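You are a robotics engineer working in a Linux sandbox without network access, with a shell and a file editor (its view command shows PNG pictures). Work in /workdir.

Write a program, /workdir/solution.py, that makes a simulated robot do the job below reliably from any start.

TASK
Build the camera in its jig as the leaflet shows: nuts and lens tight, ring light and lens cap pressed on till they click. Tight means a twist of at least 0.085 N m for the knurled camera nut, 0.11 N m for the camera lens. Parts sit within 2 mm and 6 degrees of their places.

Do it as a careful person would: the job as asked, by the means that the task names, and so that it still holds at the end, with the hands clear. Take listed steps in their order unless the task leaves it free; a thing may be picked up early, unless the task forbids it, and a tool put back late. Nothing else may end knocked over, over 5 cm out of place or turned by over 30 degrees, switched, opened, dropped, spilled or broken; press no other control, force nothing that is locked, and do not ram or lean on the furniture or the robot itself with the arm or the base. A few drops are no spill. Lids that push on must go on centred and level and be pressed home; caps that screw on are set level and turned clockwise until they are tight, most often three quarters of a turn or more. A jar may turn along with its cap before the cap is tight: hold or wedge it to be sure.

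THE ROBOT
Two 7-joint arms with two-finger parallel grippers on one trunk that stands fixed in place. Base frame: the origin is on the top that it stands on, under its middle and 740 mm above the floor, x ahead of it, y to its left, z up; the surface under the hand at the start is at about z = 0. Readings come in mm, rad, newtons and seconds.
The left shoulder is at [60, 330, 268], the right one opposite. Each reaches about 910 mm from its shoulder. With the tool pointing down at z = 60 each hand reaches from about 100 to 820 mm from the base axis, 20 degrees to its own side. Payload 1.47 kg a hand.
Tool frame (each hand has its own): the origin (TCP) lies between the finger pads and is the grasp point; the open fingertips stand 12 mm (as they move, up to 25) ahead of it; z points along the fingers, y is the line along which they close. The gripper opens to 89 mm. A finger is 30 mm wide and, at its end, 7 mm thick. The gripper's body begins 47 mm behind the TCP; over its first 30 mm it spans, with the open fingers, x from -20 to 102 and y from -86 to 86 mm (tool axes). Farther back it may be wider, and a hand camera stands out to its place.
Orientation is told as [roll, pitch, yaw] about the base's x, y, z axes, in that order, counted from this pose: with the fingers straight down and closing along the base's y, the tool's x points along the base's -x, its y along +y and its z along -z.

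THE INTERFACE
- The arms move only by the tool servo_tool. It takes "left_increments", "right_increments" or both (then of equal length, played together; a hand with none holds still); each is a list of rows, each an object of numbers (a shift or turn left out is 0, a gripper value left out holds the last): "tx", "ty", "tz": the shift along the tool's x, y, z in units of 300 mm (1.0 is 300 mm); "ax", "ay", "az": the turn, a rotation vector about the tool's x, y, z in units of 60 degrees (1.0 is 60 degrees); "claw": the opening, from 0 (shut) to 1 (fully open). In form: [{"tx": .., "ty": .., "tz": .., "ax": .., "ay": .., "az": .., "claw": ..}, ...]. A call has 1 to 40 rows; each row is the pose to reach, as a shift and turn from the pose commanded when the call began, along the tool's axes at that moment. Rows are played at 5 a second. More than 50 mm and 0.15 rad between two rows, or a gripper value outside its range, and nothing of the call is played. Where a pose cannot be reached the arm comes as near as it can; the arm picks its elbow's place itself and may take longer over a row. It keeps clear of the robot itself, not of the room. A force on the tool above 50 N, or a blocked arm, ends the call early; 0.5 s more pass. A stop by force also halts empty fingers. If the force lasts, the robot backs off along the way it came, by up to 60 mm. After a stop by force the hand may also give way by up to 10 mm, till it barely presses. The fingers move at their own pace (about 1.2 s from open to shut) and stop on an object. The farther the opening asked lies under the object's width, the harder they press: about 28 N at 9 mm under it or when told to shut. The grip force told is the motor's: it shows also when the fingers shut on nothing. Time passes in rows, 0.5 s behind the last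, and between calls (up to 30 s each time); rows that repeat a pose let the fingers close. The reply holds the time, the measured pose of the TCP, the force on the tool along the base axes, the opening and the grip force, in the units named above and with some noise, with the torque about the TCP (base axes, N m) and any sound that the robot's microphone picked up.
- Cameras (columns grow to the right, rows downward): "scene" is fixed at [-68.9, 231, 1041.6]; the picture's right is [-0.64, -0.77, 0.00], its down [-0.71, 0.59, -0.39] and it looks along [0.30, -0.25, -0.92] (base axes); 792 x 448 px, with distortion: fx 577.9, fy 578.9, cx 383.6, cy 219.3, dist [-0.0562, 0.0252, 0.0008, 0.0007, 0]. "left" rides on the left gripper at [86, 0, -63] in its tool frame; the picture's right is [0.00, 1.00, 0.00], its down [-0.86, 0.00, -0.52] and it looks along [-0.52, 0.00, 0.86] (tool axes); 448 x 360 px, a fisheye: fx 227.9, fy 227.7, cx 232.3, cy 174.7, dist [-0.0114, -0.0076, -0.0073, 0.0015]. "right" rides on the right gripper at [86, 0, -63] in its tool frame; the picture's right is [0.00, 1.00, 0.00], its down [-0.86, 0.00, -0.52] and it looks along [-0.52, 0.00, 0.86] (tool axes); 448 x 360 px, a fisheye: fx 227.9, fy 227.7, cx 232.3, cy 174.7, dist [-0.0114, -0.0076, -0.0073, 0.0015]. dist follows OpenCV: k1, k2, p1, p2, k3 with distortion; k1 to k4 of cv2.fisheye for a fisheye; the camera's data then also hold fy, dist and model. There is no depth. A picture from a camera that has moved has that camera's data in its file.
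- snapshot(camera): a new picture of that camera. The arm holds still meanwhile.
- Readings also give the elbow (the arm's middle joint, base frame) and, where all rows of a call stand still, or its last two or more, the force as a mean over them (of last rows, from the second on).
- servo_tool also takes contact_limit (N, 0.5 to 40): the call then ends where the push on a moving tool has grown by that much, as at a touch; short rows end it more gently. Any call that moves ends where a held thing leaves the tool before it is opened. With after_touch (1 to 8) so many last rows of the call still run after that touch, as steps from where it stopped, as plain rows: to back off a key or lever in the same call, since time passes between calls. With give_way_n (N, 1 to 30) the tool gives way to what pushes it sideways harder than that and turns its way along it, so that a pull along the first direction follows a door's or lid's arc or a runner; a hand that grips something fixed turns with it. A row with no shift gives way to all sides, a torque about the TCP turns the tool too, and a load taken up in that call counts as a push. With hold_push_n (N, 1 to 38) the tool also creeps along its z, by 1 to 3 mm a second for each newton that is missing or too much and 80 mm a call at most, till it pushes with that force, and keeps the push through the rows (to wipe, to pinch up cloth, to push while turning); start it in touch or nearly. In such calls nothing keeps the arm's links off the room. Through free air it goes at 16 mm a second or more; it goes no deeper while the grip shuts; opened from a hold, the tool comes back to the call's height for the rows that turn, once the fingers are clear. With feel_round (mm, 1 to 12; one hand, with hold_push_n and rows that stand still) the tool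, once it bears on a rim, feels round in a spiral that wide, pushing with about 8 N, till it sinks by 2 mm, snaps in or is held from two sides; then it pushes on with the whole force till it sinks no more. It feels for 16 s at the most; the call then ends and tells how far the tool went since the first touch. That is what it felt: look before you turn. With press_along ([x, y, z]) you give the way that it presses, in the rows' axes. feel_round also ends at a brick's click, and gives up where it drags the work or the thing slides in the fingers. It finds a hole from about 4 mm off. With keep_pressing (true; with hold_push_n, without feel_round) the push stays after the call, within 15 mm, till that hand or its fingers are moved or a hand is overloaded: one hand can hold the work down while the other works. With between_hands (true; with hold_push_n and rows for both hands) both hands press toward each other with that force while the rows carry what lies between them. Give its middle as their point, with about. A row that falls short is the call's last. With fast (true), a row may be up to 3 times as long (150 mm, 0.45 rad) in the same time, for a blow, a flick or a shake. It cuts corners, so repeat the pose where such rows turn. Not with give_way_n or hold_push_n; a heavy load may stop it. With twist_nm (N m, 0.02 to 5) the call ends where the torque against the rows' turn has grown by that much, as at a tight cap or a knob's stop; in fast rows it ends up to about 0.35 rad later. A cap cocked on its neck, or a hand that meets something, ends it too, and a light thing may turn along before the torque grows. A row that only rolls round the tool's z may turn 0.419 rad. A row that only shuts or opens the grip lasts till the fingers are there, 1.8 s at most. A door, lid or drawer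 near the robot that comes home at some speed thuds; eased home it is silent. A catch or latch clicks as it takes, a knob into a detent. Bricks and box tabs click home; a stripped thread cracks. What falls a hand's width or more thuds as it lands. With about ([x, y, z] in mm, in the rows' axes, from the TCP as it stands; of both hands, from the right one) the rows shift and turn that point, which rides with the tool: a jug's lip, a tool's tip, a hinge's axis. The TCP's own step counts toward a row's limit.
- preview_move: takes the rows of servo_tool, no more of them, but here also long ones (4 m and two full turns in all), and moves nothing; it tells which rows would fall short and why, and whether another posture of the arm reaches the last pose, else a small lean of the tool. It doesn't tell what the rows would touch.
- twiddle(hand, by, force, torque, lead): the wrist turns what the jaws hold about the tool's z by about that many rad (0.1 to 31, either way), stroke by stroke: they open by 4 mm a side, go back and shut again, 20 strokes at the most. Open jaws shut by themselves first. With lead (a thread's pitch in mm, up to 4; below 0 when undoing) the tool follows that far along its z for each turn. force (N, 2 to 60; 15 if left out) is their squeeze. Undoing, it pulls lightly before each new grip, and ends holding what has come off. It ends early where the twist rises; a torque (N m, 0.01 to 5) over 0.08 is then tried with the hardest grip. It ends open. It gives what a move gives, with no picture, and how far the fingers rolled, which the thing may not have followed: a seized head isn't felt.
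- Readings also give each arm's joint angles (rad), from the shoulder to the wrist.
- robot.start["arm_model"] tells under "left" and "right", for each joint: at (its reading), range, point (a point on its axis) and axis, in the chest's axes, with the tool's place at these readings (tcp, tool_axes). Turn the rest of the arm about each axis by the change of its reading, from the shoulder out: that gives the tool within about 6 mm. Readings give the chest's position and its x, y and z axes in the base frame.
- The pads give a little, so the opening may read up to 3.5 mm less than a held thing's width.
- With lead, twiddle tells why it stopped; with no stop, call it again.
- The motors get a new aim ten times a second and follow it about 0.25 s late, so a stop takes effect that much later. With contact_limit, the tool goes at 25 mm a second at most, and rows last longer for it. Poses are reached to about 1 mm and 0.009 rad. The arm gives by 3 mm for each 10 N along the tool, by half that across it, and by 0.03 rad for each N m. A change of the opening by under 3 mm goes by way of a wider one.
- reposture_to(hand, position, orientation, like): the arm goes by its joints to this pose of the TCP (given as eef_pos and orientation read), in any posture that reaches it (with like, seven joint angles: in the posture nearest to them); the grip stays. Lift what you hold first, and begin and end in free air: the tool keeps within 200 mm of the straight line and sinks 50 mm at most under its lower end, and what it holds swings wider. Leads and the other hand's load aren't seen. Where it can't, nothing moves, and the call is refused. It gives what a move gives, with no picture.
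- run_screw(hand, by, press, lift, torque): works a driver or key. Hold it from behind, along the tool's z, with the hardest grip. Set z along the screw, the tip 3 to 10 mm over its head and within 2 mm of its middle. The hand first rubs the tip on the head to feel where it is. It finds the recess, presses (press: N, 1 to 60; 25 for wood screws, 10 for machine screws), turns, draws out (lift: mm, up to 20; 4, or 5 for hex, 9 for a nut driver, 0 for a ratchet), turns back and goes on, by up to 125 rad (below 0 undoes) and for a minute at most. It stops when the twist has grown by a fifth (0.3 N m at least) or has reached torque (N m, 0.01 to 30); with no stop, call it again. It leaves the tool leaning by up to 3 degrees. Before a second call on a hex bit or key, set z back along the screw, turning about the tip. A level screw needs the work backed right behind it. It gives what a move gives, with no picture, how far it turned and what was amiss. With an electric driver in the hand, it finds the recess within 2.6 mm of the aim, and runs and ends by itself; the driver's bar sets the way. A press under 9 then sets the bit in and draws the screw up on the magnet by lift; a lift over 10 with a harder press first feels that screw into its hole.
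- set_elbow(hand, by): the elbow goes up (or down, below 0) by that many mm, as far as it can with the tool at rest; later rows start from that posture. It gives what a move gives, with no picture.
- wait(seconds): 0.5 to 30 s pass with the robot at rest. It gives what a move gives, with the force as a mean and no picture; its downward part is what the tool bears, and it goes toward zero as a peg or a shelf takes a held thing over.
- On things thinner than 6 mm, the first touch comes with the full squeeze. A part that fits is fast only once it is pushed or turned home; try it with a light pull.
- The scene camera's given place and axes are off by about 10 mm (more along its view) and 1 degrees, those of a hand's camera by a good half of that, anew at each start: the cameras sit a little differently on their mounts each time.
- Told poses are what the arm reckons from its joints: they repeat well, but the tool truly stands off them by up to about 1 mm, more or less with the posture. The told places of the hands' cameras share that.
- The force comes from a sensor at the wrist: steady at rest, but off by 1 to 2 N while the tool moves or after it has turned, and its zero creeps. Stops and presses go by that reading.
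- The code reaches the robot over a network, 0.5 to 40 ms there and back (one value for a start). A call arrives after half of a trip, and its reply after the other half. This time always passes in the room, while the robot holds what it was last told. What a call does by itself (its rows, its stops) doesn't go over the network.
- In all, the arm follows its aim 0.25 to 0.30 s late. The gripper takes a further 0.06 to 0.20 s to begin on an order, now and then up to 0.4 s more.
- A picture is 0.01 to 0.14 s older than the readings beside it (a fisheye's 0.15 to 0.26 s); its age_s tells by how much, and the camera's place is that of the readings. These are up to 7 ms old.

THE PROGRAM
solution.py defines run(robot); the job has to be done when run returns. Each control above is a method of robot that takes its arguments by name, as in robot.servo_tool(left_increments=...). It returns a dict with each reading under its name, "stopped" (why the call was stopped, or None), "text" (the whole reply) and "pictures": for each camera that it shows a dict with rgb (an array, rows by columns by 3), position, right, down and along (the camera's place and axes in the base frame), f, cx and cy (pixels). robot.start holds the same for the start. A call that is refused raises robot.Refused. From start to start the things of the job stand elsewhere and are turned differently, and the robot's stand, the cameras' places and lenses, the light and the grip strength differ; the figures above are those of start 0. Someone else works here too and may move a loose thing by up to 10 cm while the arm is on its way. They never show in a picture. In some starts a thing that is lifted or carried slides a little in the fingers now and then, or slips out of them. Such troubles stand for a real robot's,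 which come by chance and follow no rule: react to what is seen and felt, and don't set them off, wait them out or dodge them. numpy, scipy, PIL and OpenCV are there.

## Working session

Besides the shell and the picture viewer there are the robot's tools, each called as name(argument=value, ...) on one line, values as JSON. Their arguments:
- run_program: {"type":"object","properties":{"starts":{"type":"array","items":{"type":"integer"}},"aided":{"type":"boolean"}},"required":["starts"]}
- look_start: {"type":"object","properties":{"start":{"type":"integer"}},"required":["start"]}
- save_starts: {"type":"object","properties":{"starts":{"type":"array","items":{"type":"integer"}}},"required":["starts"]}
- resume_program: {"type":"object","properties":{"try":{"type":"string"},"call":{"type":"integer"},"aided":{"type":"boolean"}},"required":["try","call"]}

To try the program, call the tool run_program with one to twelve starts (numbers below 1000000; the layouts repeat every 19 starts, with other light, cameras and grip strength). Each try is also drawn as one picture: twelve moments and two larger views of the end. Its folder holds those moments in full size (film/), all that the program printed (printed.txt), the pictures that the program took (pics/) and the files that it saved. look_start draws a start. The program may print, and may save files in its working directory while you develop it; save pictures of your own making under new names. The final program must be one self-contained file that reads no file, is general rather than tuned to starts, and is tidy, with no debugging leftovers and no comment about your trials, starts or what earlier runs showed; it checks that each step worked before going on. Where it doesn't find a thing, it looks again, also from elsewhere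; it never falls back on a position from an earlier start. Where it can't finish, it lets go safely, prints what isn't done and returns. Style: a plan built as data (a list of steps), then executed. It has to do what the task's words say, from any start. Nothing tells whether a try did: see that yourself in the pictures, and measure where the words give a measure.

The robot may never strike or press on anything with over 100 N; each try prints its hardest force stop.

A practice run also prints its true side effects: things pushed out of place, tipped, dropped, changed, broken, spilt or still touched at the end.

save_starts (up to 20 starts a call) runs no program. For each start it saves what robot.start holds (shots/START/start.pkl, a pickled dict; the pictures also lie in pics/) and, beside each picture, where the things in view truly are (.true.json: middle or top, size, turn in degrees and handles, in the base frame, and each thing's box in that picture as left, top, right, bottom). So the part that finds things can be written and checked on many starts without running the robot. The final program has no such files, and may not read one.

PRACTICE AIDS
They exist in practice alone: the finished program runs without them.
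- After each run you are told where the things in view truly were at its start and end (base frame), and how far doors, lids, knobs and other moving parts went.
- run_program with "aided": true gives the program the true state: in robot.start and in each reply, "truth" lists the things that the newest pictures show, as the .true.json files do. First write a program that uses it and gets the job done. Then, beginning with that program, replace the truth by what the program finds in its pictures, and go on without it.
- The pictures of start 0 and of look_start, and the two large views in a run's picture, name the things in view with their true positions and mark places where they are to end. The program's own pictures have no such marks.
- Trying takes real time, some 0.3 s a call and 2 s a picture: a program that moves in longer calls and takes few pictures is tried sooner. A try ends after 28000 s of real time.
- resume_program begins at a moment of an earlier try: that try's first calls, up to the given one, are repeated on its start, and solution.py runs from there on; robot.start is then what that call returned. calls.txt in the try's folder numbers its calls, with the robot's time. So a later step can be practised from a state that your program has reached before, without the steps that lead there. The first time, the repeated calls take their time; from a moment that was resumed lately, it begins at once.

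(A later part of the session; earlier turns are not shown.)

```bash
cd /workdir/dev; cat src/36_bench.py src/35_find.py
```

```text
# ---------------------------------------------------------------- what stands on the table

class Bench:
    """The things on the table, as far as they have been seen."""

    def __init__(self, shoulders):
        self.robot = [Thing(ARM_FOOT, shift(x, y)) for x, y, _ in shoulders] + [Thing(MAST, np.eye(4))]
        self.jig = None      # with all that has been built in it
        self.built, self.loose = [], []
        self.clutter = np.zeros((0, 3))  # points on what is of no known kind
        self.duds = []       # places where a part was thought to be, but was not

    @property
    def things(self):
        return self.robot + [self.jig] + self.loose

    def screens(self, thing=None):
        """The other things that are high enough to hide this one."""
        return [other for other in self.things if other is not thing and other.part is not TRAY]

    def on_build(self, place):
        return np.abs(apply(inv(self.jig.pose), place)[:2]).max() < 38

    def taken(self, part, place):
        """Whether something known is what looks like such a part at this place."""
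        for thing in self.robot + self.loose + [twin for twin in self.built if twin.part is part]:
            x, y, _ = np.abs(apply(spin(-heading(thing.pose)), place - thing.pose[:3, 3]))
            if thing.part is LEAFLET:
                near = place[0] > thing.pose[0, 3] + 10 and y < 210
            elif thing.part is RIB:
                near = part.radius < 20 and x < 5 and y < 19
            else:
                near = thing.part is not TRAY and norm((place - thing.middle)[:2]) < thing.part.radius + part.radius / 2
            if near:
                return True
        return False

    def possible(self, part, place, last_seen):
        """Whether the part that is looked for may be at this place; only one that has fallen may be on the build."""
        likely = not self.on_build(place) if last_seen is None else norm((place - last_seen)[:2]) < 140
        return likely and not self.taken(part, place)

    def leads(self, overhead, part, last_seen):
        """Where to look for the part, and whether for a tumbled one, each with its doubt; the likeliest first."""
        spots = [spot for spot in overhead.spots(part) if self.possible(part, spot[0], last_seen)]
        about, spread, most = self.jig.middle, 2000, 25 if part.radius < 12 else 6
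        tries = [(*spot, False) for spot in spots[:25]] + [(*spot, True) for spot in spots[:most]]
        if last_seen is not None:
            about, spread = last_seen, 600
            grid = [2.25 * scope(part) * np.array([x, y, 0]) for x, y in itertools.product(range(-4, 5), repeat=2)]
            tries += [(last_seen * [1, 1, 0] + offset, 1.5, tumbled)
                      for offset in grid if norm(offset) < 80 for tumbled in (False, True)]
        return sorted([(0.15 * unlike + 0.1 * tumbled + norm((place - about)[:2]) / spread + self.doubt(part, place),
                        place, tumbled) for place, unlike, tumbled in tries], key=lambda lead: lead[0])

    def find(self, views, overhead, part, last_seen=None):
        """Looks for one more such part, round where it was last seen or else all over the table."""
        relief, best, best_score = Relief(self), None, -0.15
        for doubt, place, tumbled in self.leads(overhead, part, last_seen):
            low, high = relief.levels(place, scope(part) + 0.7 * part.radius)
            near = best_score < min(0.35, 0.85 - doubt) and nearest_views(views, place + high * Z, self.screens(), 4)
            if near:
                pose, match = locate(near, part, place, self.screens(), (low, max(high, 16)), tumbled)
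                thing = Thing(part, pose)
                if match > 0.42 and match - doubt > best_score and self.possible(part, thing.middle, last_seen):
                    best, best_score = thing, match - doubt
        if best:
            self.loose.append(best)
        return best

    def doubt(self, part, place):
        """What speaks against a part at this place: duds, and look-alikes that are known there."""
        decoys = [self.clutter] + [apply(tray.pose, [(*at, 0) for at in TRAY_PINS + TRAY_LABEL])
                                   for tray in self.loose if tray.part is TRAY]
        decoy = part.radius < 12 and (norm((np.vstack(decoys) - place)[:, :2], axis=1) < 6).any()
        return 0.2 * (decoy + sum(norm((place - dud)[:2]) < 10 for dud in self.duds))

    def find_furniture(self, views):
        """Starts the chart afresh, with the leaflet behind the jig and the trays beside it."""
        self.loose = []
        for part, stance, offset, reach in ((LEAFLET, LEAFLET_LEAN, 190 * X, (110, 170)),
                                            (TRAY, np.eye(4), 220 * Y, (100, 80)),
                                            (TRAY, np.eye(4), -220 * Y, (100, 80))):
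            pose, match = sweep(views, part, stance, self.jig.pose[:3, 3] + offset, reach, self.things)
            if match > 0.25:
                self.loose.append(Thing(part, pose))

    def chart(self, views, parts):
        """Finds all things afresh; of these parts, the large before the small."""
        self.find_furniture(views)
        overhead = Overhead(views, self.robot + [thing for thing in self.loose if thing.part is LEAFLET])
        for rib in [tray.pose @ place for tray in self.loose if tray.part is TRAY for place in RIB_PLACES]:
            if sum(overhead.bare(apply(rib, [(x, y, 0) for x in (-3, -1, 1, 3)])).all() for y in range(-12, 13, 4)) < 2:
                self.loose.append(Thing(RIB, rib))
        for part in sorted(parts, key=lambda part: -part.radius):
            self.find(views, overhead, part)
        odd = overhead.oddities()
        for thing in self.loose:
            if thing.part.grips:
                odd = odd[norm((odd - thing.middle)[:, :2], axis=1) > 1.5 * thing.part.radius + thing.part.height / 2]
        self.clutter = odd + 5 * Z


@lru_cache
def hand_points(gap, tip_gap):
    """Points on the fingers, set to gap but reaching as deep as at tip_gap, and on the rest of the hand."""
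    deeper = (fingertip(tip_gap) - fingertip(gap)) * Z
    return skin(fingers(gap), 2.5) + deeper, skin(palm(gap) + HAND_CAMERA, 9.0)


class Relief:
    """How high things stand over each square millimetre of the table."""
    SIZE = (FIELD[:, 1] - FIELD[:, 0]).astype(int)

    def __init__(self, bench, without=None):
        self.known = np.zeros(self.SIZE, np.float32)
        for thing in (thing for thing in bench.things if thing is not without):
            points = apply(thing.pose, thing.part.points)
            # Higher up, the robot keeps clear of itself.
            heights = np.minimum(points[:, 2], 105) if thing in bench.robot else points[:, 2]
            np.maximum.at(self.known, self.cells(points), heights.astype(np.float32))
        self.wall = bench.jig.pose[0, 3] + 360  # the back of the bench
        self.all = self.known.copy()
        cells = self.cells(bench.clutter)
        self.all[cells] = np.maximum(self.all[cells], bench.clutter[:, 2])
        self.grown = {}

    def cells(self, points):
        return tuple(np.clip(np.rint(points[:, :2] - FIELD[:, 0]).astype(int), 0, self.SIZE - 1).T)

    def levels(self, place, reach):
        """The least and the greatest height round a place."""
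        steps = np.arange(-reach, reach, 1.5)
        heights = self.known[self.cells(place[:2] + np.stack(np.meshgrid(steps, steps), -1).reshape(-1, 2))]
        return heights.min(), heights.max()

    def clearance(self, points, margin):
        """How far the points stand above all that lies within the margin of them."""
        if margin not in self.grown:
            disc = cv2.getStructuringElement(cv2.MORPH_ELLIPSE, (2 * margin + 1,) * 2)
            self.grown[margin] = cv2.dilate(self.all if margin > 1 else self.known, disc)
        return float((points[:, 2] - self.grown[margin][self.cells(points)]).min())

    def headroom(self, tool, load, room, floor=0):
        """How far the tool has to be raised for the hand and its load to have this room, and to be over the floor."""
        if load:
            points = [*hand_points(load.grip.width, load.grip.width), apply(load.pose, load.part.outline)]
        else:
            points = [*hand_points(OPEN, 30), hand_points(50, 30)[0], hand_points(10, 30)[0]]
        points = apply(tool, np.vstack(points))
        return max(room - self.clearance(points, 12), floor - points[:, 2].min())

    def grounded(self, thing):
        """The thing's pose with its height put right by what it rests on."""
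        points = apply(thing.pose, thing.part.outline)
        air = float((points[:, 2] - self.known[self.cells(0.9 * points + 0.1 * thing.middle)]).min())
        return shift(z=-air) @ thing.pose if abs(air) < 6 else thing.pose

    def crowding(self, tool, grip):
        """What it costs to bring the hand down to the pose, open for this grip: the less room, the more."""
        tips, body = (apply(tool, points) for points in hand_points(grip.width + PLAY, grip.width))
        # To get hold of a thin board, the fingertips may have to bear on what it lies on.
        rooms = [(6, 1, 0.0), (3, 1, 0.4), (1, 1, 1.2)] + [(3, -2.5, 1.5), (1, -2.5, 2.0)] * (grip.high - grip.low < 3)
        for margin, air, cost in rooms if body[:, 0].max() < self.wall else ():
            if self.clearance(tips, margin) > air and self.clearance(body, 12 if margin == 6 else 6) > 4:
                return cost
        return math.inf

    def free_spots(self, radius):
        """Places, 25 mm apart, with level ground or tray floor all round."""
        rough = (cv2.morphologyEx(self.all, cv2.MORPH_GRADIENT, np.ones((3, 3))) > 1) | (self.all > 7)
        room = cv2.distanceTransform((~rough).astype(np.uint8), cv2.DIST_L2, 5)
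        cells = np.argwhere(room[::25, ::25] > radius) * 25
        return np.c_[cells + FIELD[:, 0], self.all[tuple(cells.T)]]


# ---------------------------------------------------------------- finding things

FIELD = np.array([[-20.0, 650.0], [-660.0, 660.0]])  # the stretch of table that is mapped, in x and y


class Overhead:
    """The table as seen from straight above, pieced together from views; bare table has the colour 1."""
    CELL = 2.0

    def __init__(self, views, others):
        x, y = (np.arange(low, high, self.CELL) for low, high in FIELD)
        self.places = np.stack(np.meshgrid(x, y, 10.0, indexing='ij'), -1)[:, :, 0]
        coarse = self.places[::2, ::2]
        total, cover = 1e-4, 1e-4
        for view in views:
            seen = view.sees(coarse.reshape(-1, 3), others).reshape(coarse.shape[:2])
            weight = cv2.erode(seen * (400 / norm(coarse - view.eye, axis=2)) ** 8, None)
            weight = cv2.resize(weight, (len(y), len(x)))[..., None]
            table = np.median(view.image[20:230:3, 90:360:3], axis=(0, 1))
            total, cover = total + weight * view.sample(view.project(self.places)) / table, cover + weight
        self.colour = np.maximum(total / cover, 0.05).astype(np.float32)

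    def mean(self, inner, outer):
        """For each place, the logarithm of the mean colour in a ring round it."""
        steps = np.arange(-(outer // self.CELL), outer // self.CELL + 1) * self.CELL
        distance = np.hypot(*np.meshgrid(steps, steps))
        ring = ((distance >= inner) & (distance <= outer)).astype(np.float32)
        return np.log(cv2.filter2D(self.colour, -1, ring / ring.sum()))

    def spots(self, part):
        """The middles of the patches that look like the part, each with how unlike it is; the likeliest first."""
        rings = [*part.rings, (1.25 * part.radius + 4, 1.25 * part.radius + 10, BARE)]
        seen = np.stack([self.mean(inner, outer) for inner, outer, _ in rings], 2)
        wanted = np.log([colour for _, _, colour in rings])
        pattern = wanted - wanted.mean(0)
        pattern -= 0.6 * pattern.mean(1, keepdims=True)
        strength = (seen * pattern).sum((2, 3)) / (wanted * pattern).sum()
        size = 2 * int(0.7 * part.radius / self.CELL) + 1
        peaks = (strength == cv2.dilate(strength, np.ones((size, size)))) & (strength > 0.4)
        ratio = seen[peaks] - wanted
        unlike = np.hypot(ratio.std(2) / 0.06, ratio.mean(2) / 0.22).mean(1)
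        return [(self.places[peaks][k] * [1, 1, 0], unlike[k]) for k in np.argsort(unlike) if unlike[k] < 2.8]

    def oddities(self):
        """The places that are too colourful or too bright for bare table."""
        ratio = self.mean(0, 3) - np.log(BARE)
        return self.places[(ratio.std(2) > 0.15) | (ratio.mean(2) > 0.33)]

    def bare(self, places):
        """Whether each of the places looks like the bare floor of a tray."""
        cells = np.clip(np.rint((places[:, :2] - FIELD[:, 0]) / self.CELL), 0, np.subtract(self.colour.shape[:2], 1))
        ratio = np.log(self.colour[tuple(cells.astype(int).T)] / TRAY_GREY)
        return (ratio.std(1) < 0.05) & (ratio.mean(1) > -0.2)


def nearest_views(views, place, others, count):
    seeing = [view for view in views if view.sees(np.array([place + 15 * Z]), others)[0]]
    return sorted(seeing, key=lambda view: norm(view.eye - place))[:count]


def stances(part, step, tumbled):
    """The poses in which a thing may stand on the origin, or else all those in which it may have come to rest."""
    def spins(period, radius):
        count = max(1, math.ceil(period * radius / (2 * step)))
        return [spin(period * k / count) for k in range(count)]

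    yaws = spins(2 * math.pi / part.sides, part.radius) if part.sides else [np.eye(4)]
    if not tumbled:
        return yaws
    leans = [tilt for tilt in np.linspace(0, math.pi, 11 if part.size > 12 else 3)[1:]
             if (tilt < 1.6 or not (part.sides or part.reversible)) and (math.sin(tilt) < 0.7 or not part.flat)]
    return [part.laid(swing @ spin(tilt, Y) @ yaw) for tilt in leans
            for swing in spins(2 * math.pi, max(part.size, 3 * step) * math.sin(tilt)) for yaw in yaws]


def scope(part):
    """How far from a place a thing is looked for in one go."""
    return max(8, part.size / 2)


def locate(views, part, place, others=(), heights=(0, 0), tumbled=False):
    """The pose of a thing near the place, its lowest point between the heights, and how well it matches."""
    step, rise = scope(part) / (3 if tumbled and part.size > 12 else 4), (heights[1] - heights[0]) / 2
    poses = [frame(place + (heights[0] + rise) * Z) @ stance for stance in stances(part, step, tumbled)]
    poses = search(views, part.solids, poses, (scope(part) + 0.1, scope(part) + 0.1, rise), step)
    fits = [refine(views, part, pose, step, others) for pose in poses[:3 if tumbled and part.size > 12 else 1]]
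    pose, match = max(fits, key=lambda fit: fit[1])
    if match > 0.35 and (tumbled or norm(views[0].eye - place) < 300):
        pose, match = either_way_up(views, part, pose, match, others)
    return pose, match * min(1, edges_in_sight(views, part, pose, others) / 100)


def edges_in_sight(views, part, pose, others):
    return sum(len(shown_edges(view, part.solids, pose, others)[0]) for view in views)


def turned_about_middle(part, pose, turn):
    middle = frame(apply(pose, part.height / 2 * Z))
    return middle @ frame(turn=turn) @ inv(middle) @ pose


def steadied(part, pose):
    """The nearest pose with one of the thing's axes upright, and which axis that is."""
    axis = np.abs(pose[2, :3]).argmax()
    turn = np.cross(pose[:3, axis] * np.sign(pose[2, axis]), Z)
    return turned_about_middle(part, pose, turn * math.asin(norm(turn)) / max(norm(turn), 1e-9)), axis


def refine(views, part, pose, slack, others=()):
    """Improves a pose that is right to within slack. A loose part may lean on something, if it plainly does."""
    def fit(start, turns, freedom):
        poses = [turned_about_middle(part, start, turn) for turn in turns]
        best = search(views, part.solids, poses, (slack, slack, slack if part.grips else 0), slack / 2)[0]
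        doubt = [2, 2, 2 if part.grips else 1e-3, *freedom[:2], 0.05 if part.sides else 1e-4]
        return align(views, part.solids, best, doubt, (3, 2, 2), others)

    steady, axis = steadied(part, pose)
    swing = min(slack / part.radius, 0.4)
    swings = (-swing, 0, swing) if part.sides or axis < 2 else (0,)
    level = fit(steady, [angle * Z for angle in swings], 1e-4 + 0.1 * np.eye(3)[axis])
    if not part.grips:
        return level
    least, gain = (0.045, 0.04) if part.radius > 15 else (0.25, 0.15)
    start = level[0] if norm(turn_of(inv(steady) @ pose)) < 0.1 else fit(pose, [a * Z for a in swings], (0.1, 0.1))[0]
    tilts = itertools.product((-0.24, -0.12, 0, 0.12, 0.24), repeat=2)
    leaning = fit(start, [x * start[:3, 0] + y * start[:3, 1] for x, y in tilts], (0.1, 0.1))
    slant = norm(turn_of(inv(steadied(part, leaning[0])[0]) @ leaning[0]))
    return leaning if slant > least and leaning[1] > level[1] + gain else level


def either_way_up(views, part, pose, match, others):
    """This fit, or one with the thing turned over if that accounts for more of what is seen."""
    def evidence(pose, match):
        return (match - 0.35) * edges_in_sight(views, part, pose, others)

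    if part.reversible:
        return pose, match
    flipped = refine(views, part, pose @ part.flip, 2, others)
    return flipped if evidence(*flipped) > evidence(pose, match) else (pose, match)


def sweep(views, part, stance, place, reach, others):
    """The pose of a large thing that faces the robot somewhere about the place, and how well it matches."""
    views = sorted(views, key=lambda view: norm(view.eye - place))[:6]
    yaw = 0.0
    for step, swings in ((8.0, np.arange(-6, 7) * 0.07), (2.0, np.arange(-2, 3) * 0.02)):
        poses = [frame(place) @ spin(yaw + swing) @ stance for swing in swings]
        pose = search(views, part.solids, poses, (*reach, 0), step)[0]
        place, yaw, reach = (pose @ inv(stance))[:3, 3], heading(pose), (step, step)
    return align(views, part.solids, pose, [2, 2, 1e-3, 1e-4, 1e-4, 0.02], (3, 2, 2), others)
```

```bash
cd /workdir/dev; cat src/30_vision.py src/50_calib.py
```

```text
# ---------------------------------------------------------------- measuring in pictures

CAMERA_PLACE = np.array([86.0, 0.0, -63.0])
CAMERA_AXES = np.array([[0.0, 1.0, 0.0], [-0.8557, 0.0, -0.5174], [-0.5174, 0.0, 0.8557]])


class View:
    """A picture from a hand's camera, with the tool's pose and the finger gap at that moment."""

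    def __init__(self, picture, tool, gap, mount):
        self.image = picture['rgb'].astype(np.float32)
        self.centre = np.array([picture['cx'], picture['cy']])
        self.focal = np.array([picture['f'], picture['fy']])
        self.warp = np.r_[np.asarray(picture['dist'])[3::-1], 1.0]
        self.tool, self.gap = tool, gap
        self.remount(mount)

    def remount(self, mount):
        """Corrects the camera's seat on the hand by a shift and a turn."""
        self.mount = mount
        self.eye = apply(self.tool, CAMERA_PLACE + mount[:3])
        self.axes = frame(turn=mount[3:])[:3, :3] @ CAMERA_AXES @ self.tool[:3, :3].T

    def project(self, points):
        x, y, z = np.tensordot(self.axes, points - self.eye, (1, -1))
        off = np.sqrt(x * x + y * y) + 1e-9
        angle = np.arctan2(off, z)
        scale = angle * np.polyval(self.warp, np.minimum(angle, 1.3) ** 2) / off
        return np.stack([self.centre[k] + self.focal[k] * scale * local for k, local in enumerate((x, y))], -1)

    def sample(self, pixels):
        pixels = pixels.astype(np.float32)
        return cv2.remap(self.image, pixels[..., 0], pixels[..., 1], cv2.INTER_CUBIC)

    def sees(self, points, others=()):
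        """Which points lie in the picture, hidden neither by the hand nor by other things."""
        pixels = self.project(points)
        size = np.array(self.image.shape[1::-1])
        seen = ((pixels > 3) & (pixels < size - 4)).all(-1) & (norm(pixels - size / 2, axis=-1) < 0.49 * size[0])
        hand = fingers(self.gap) + palm(self.gap), self.tool
        for solids, pose in [hand] + [(thing.part.solids, thing.pose) for thing in others]:
            back = inv(pose)
            seen[seen] = ~hidden(apply(back, points[seen]), apply(back, self.eye), solids)
        return seen


def hidden(points, eye, solids, slack=0.25):
    """Which points have one of the solids between them and the eye."""
    middles = np.array([(solid.x, solid.y, (solid.bottom + solid.top) / 2) for solid in solids])[..., None]
    halves = np.array([(*solid.half, (solid.top - solid.bottom) / 2) for solid in solids])[..., None] - slack
    ends = np.vstack([points, eye]).T.copy()
    near = (halves > 0) & (middles + halves > ends.min(1, keepdims=True)) & (middles - halves < ends.max(1, keepdims=True))
    ray, blocked = ends[:, -1:] - ends[:, :-1], np.zeros(len(points), bool)
    ray[np.abs(ray) < 1e-9] = 1e-9
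    for solid, middle, half in itertools.compress(zip(solids, middles, halves), near.all((1, 2))):
        origin = ends[:, :-1] - middle
        first, second = (-half - origin) / ray, (half - origin) / ray
        enter, leave = np.minimum(first, second).max(0, initial=0), np.maximum(first, second).min(0, initial=1)
        if solid.shape == 'rod':
            flat = (ray[:2] ** 2).sum(0)
            nearest = -(origin[:2] * ray[:2]).sum(0) / flat
            chord = np.sqrt(np.maximum(nearest ** 2 - ((origin[:2] ** 2).sum(0) - half[0] ** 2) / flat, 0))
            enter, leave = np.maximum(enter, nearest - chord), np.minimum(leave, nearest + chord)
        blocked |= leave > enter
    return blocked


@lru_cache(None)
def perimeter(solid, pitch):
    """Points round a solid at height 0, with their outward normals."""
    if solid.shape == 'rod':
        count = int(np.clip(2 * math.pi * solid.half[0] / pitch, 20, 72))
        angle = np.arange(count) * 2 * math.pi / count
        normals = np.c_[np.cos(angle), np.sin(angle), 0 * angle]
        return normals * solid.half[0] + [solid.x, solid.y, 0], normals
    points, normals = [], []
    half = np.array([*solid.half, 0])
    for normal in (X, Y, -X, -Y):
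        along = np.cross(Z, normal)
        length = np.abs(along) @ half
        steps = np.linspace(0.8 - length, length - 0.8, int(np.clip(length / pitch, 2, 50)))
        points.append(normal * half + steps[:, None] * along)
        normals.append(np.tile(normal, (len(steps), 1)))
    return np.vstack(points) + [solid.x, solid.y, 0], np.vstack(normals)


def edge_points(solids, eye):
    """The edges that show from the eye, as rows of: point, direction, way inward, tone."""
    rows = []

    def add(points, *columns, where=slice(None)):
        rows.append(np.hstack([points] + [column + 0 * points for column in columns])[where])

    for solid in solids:
        if not solid.edges or solid.top == solid.bottom and abs(eye[2] - solid.top) < 0.3 * norm(eye[:2]):
            continue
        points, normals = perimeter(solid, 1.2)
        along = normals[:, [1, 0, 2]] * [-1, 1, 0]
        facing = (((eye - points) * normals).sum(1) > 0) & (solid.top > solid.bottom)
        near, far, up = (solid.bottom, solid.top, -Z) if eye[2] < solid.bottom else (solid.top, solid.bottom, Z)
        above = (eye[2] - near) * up[2] > 0
        tone = np.zeros(3) if solid.tone is None else np.array(solid.tone) / norm(solid.tone)
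        if 'top' in solid.edges:
            add(points + near * Z, along, -normals if above else -up, tone, where=facing != above)
        if 'crease' in solid.edges:
            add(points + near * Z, along, -normals, 0 * tone, where=facing & above)
        if 'foot' in solid.edges:
            add(points + far * Z, along, up, tone, where=facing)
        axis, radius = np.array([solid.x, solid.y, 0]), solid.half[0]
        away = (eye - axis)[:2]
        if 'sides' in solid.edges and solid.shape == 'rod' and norm(away) > 1.3 * radius + 0.1 * abs(eye[2]):
            heights = np.arange(solid.bottom + 0.7, solid.top - 0.5, 1.4)
            for side in (1, -1):
                angle = math.atan2(away[1], away[0]) + side * math.acos(radius / norm(away))
                normal = np.array([math.cos(angle), math.sin(angle), 0])
                add(axis + radius * normal + heights[:, None] * Z, Z, -normal, tone)
    rows = np.vstack(rows)
    return rows[~hidden(rows[:, :3], eye, solids)]


Marks = namedtuple('Marks', 'points normals pixels weights')


def shown_edges(view, solids, pose, others=()):
    """The model's edge points in sight, with their tones, pixels and outward normals in the picture."""
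    rows = edge_points(solids, apply(inv(pose), view.eye))
    points, directions, inward, tones = np.hsplit(rows[view.sees(apply(pose, rows[:, :3]), others)], 4)
    pixels = view.project(apply(pose, points))
    along = view.project(apply(pose, points + 0.1 * directions)) - pixels
    normals = along[:, ::-1] * [1, -1] / (norm(along, axis=1)[:, None] + 1e-12)
    normals[((view.project(apply(pose, points + 0.1 * inward)) - pixels) * normals).sum(1) > 0] *= -1
    return points, tones, pixels, normals


def contrast(slope, tones):
    """How strongly colour steps (points x samples x 3) speak for edges of these tones."""
    toned, plain = np.einsum('psc,pc->ps', slope, tones), np.sqrt(np.einsum('psc,psc->ps', slope, slope))
    return np.where(tones.any(1)[:, None], toned, plain)


def search(views, solids, poses, reach, step):
    """Tries the poses, shifted by up to reach along x, y and z; gives each at its best shift, the best first."""
    axes = [np.arange(-(r // step), r // step + 1) * step for r in reach]
    offsets = np.stack(np.meshgrid(*axes), -1).reshape(-1, 3).astype(np.float32)
    totals, counts = np.zeros((len(poses), len(offsets))), np.zeros((len(poses), 1))
    for view in views:
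        blur = max(0.7, 0.55 * step * view.focal[0] / norm(view.eye - poses[0][:3, 3]))
        soft = cv2.GaussianBlur(view.image, (0, 0), blur)
        slopes = [cv2.Sobel(soft, cv2.CV_32F, *order) * (-0.31 * blur) for order in ((1, 0), (0, 1))]
        for index, pose in enumerate(poses):
            edges = shown_edges(view, solids, pose)
            points, tones, _, normals = (column[::1 + len(edges[0]) // 130] for column in edges)
            if len(points):
                pixels = view.project(apply(pose, points)[:, None] + offsets).astype(np.float32)
                slope = sum(cv2.remap(slopes[k], pixels, None, cv2.INTER_LINEAR) * normals[:, k, None, None]
                            for k in (0, 1))
                totals[index] += np.tanh(contrast(slope, tones) / 30).sum(0)
                counts[index] += len(points)
    scores = totals / np.maximum(counts, 15)
    return [frame(offsets[scores[index].argmax()]) @ poses[index] for index in np.argsort(-scores.max(1))]


def find_edges(view, solids, pose, span, others):
    """For each edge point of the model, the best edge in the picture within span pixels across it."""
    points, tones, pixels, normals = shown_edges(view, solids, pose, others)
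    if not len(points):
        return Marks(points, normals, pixels, np.zeros(0))
    along = normals[:, ::-1] * [1, -1]
    offsets = np.arange(-span - 1, span + 1.01, 0.25)
    line = pixels[:, None] + offsets[:, None] * normals[:, None]
    profile = sum(view.sample(line + aside * along[:, None]) for aside in (-0.8, 0, 0.8)) / 3
    signal, offsets = contrast(profile[:, :-6] - profile[:, 6:], tones), offsets[4:-4]
    before, here, after = signal[:, :-2], signal[:, 1:-1], signal[:, 2:]
    peaks = np.maximum(here, 0) * (here >= before) * (here > after)
    best = np.arange(len(points)), (np.sqrt(peaks) * np.exp(-(offsets / span) ** 2)).argmax(1)
    bend = np.minimum(before[best] - 2 * here[best] + after[best], -1e-6)
    found = offsets[best[1]] + 0.125 * np.clip((before[best] - after[best]) / bend, -1, 1)
    return Marks(points, normals, pixels + found[:, None] * normals, np.clip((peaks[best] - 4) / 16, 0, 1))


def align(views, solids, pose, doubt, spans=(5, 3, 2, 2), others=()):
    """Fits a model's edges to the views; gives its pose and the share of its edges that match.

    doubt: how far the pose may be off, as shifts along and turns about its own axes; six more
    numbers let the camera's mount, which the views share, be fitted as well.
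    """
    doubt = np.array(doubt, float)
    mount, state = views[0].mount, np.zeros(len(doubt))

    def pose_at(state):
        change = state * doubt
        if len(change) > 6:
            for view in views:
                view.remount(mount + change[6:])
        return pose @ frame(change[:3], change[3:6])

    def misses(state):
        trial = pose_at(state)
        return np.concatenate([((view.project(apply(trial, m.points)) - m.pixels) * m.normals).sum(1)
                               for view, m in zip(views, marks)])

    for span in spans:
        trial = pose_at(state)
        marks = [find_edges(view, solids, trial, span, others) for view in views]
        weights = np.concatenate([m.weights for m in marks])
        if len(weights) < 8:
            return trial, 0.0
        miss = misses(state)
        slopes = np.array([(misses(state + 1e-3 * unit) - miss) / 1e-3 for unit in np.eye(len(state))]).T
        step = 0 * state
        for scale in np.maximum(span * 0.6 ** np.arange(8), 0.4):
            trust = 2 * weights / (1 + ((miss + slopes @ step) / scale) ** 2) ** 2
            step = -np.linalg.solve(slopes.T @ (slopes * trust[:, None]) + np.eye(len(state)),
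                                    slopes.T @ (trust * miss) + state)
        state = state + step
    return pose_at(state), float(np.mean(weights * (np.abs(misses(state)) < 0.7)))


# ---------------------------------------------------------------- calibrating on the jig

def find_jig(views, others):
    """The jig's rough pose, or None. Each view is taken by itself, as the cameras are not calibrated yet."""
    for place, _ in Overhead(views, others).spots(JIG)[:4]:
        fits = [locate([view], JIG, place, others) for view in nearest_views(views, place, others, 3)]
        fits = [fit for fit in fits if fit[1] > 0.35]
        if len(fits) > 1:
            best, _ = max(fits, key=lambda fit: fit[1])
            return frame(np.mean([pose[:3, 3] for pose, _ in fits], 0)) @ spin(wrap(heading(best), math.pi))
    return None


def calibration_poses(hand, jig):
    """Poses over the jig that differ enough to tell the camera's seat from the jig's place."""
    over = jig[:3, 3] + 108 * Z
    bearing = hand.polar(upright(over, 0))[0]
    poses = []
    for quarter in (1, 2, 3):
        centred = upright(over, bearing + hand.sign * quarter * math.pi / 2)
        poses += [centred, centred @ shift(x=-55)]
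        if quarter == 2:
            poses += [frame(over) @ spin(tilt, centred[:3, 0]) @ frame(-over) @ centred @ shift(-15, 40 * tilt, -20)
                      for tilt in (0.35, -0.35)]
    return poses


def calibrate(views, jig):
    """The camera's mount and the jig's pose, from views of the bare jig."""
    mount, places = np.zeros(6), []
    for view in views:
        view.remount(mount)
        found = search([view], JIG.solids, [jig], (27, 27, 12), 3.0)[0]
        found = search([view], JIG.solids, [found @ spin(a) for a in (-0.04, 0, 0.04)], (3, 3, 5), 1.0)[0]
        places.append(found[:3, 3])
    # Each view finds the jig off its true place by the camera's shift, turned with the tool.
    terms = np.vstack([np.c_[np.eye(3), -view.tool[:3, :3]] for view in views] + [10 * np.eye(6)[2]])
    seen, weights = np.r_[np.ravel(places), 0], np.ones(len(terms))
    for _ in range(6):
        answer = np.linalg.lstsq(terms * weights[:, None], seen * weights, rcond=None)[0]
        weights = 1 / np.sqrt(1 + ((terms @ answer - seen) / 1.5) ** 2)
    for view in views:
        view.remount(np.r_[answer[3:], 0, 0, 0])
    jig = frame(answer[:3]) @ spin(heading(jig))
    jig, match = align(views, JIG.solids, jig, [3, 3, 0.3, 1e-4, 1e-4, 0.05, 3, 3, 3, 0.02, 0.02, 0.02], (6, 4, 3, 2, 2, 2))
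    return views[0].mount, jig, match
```

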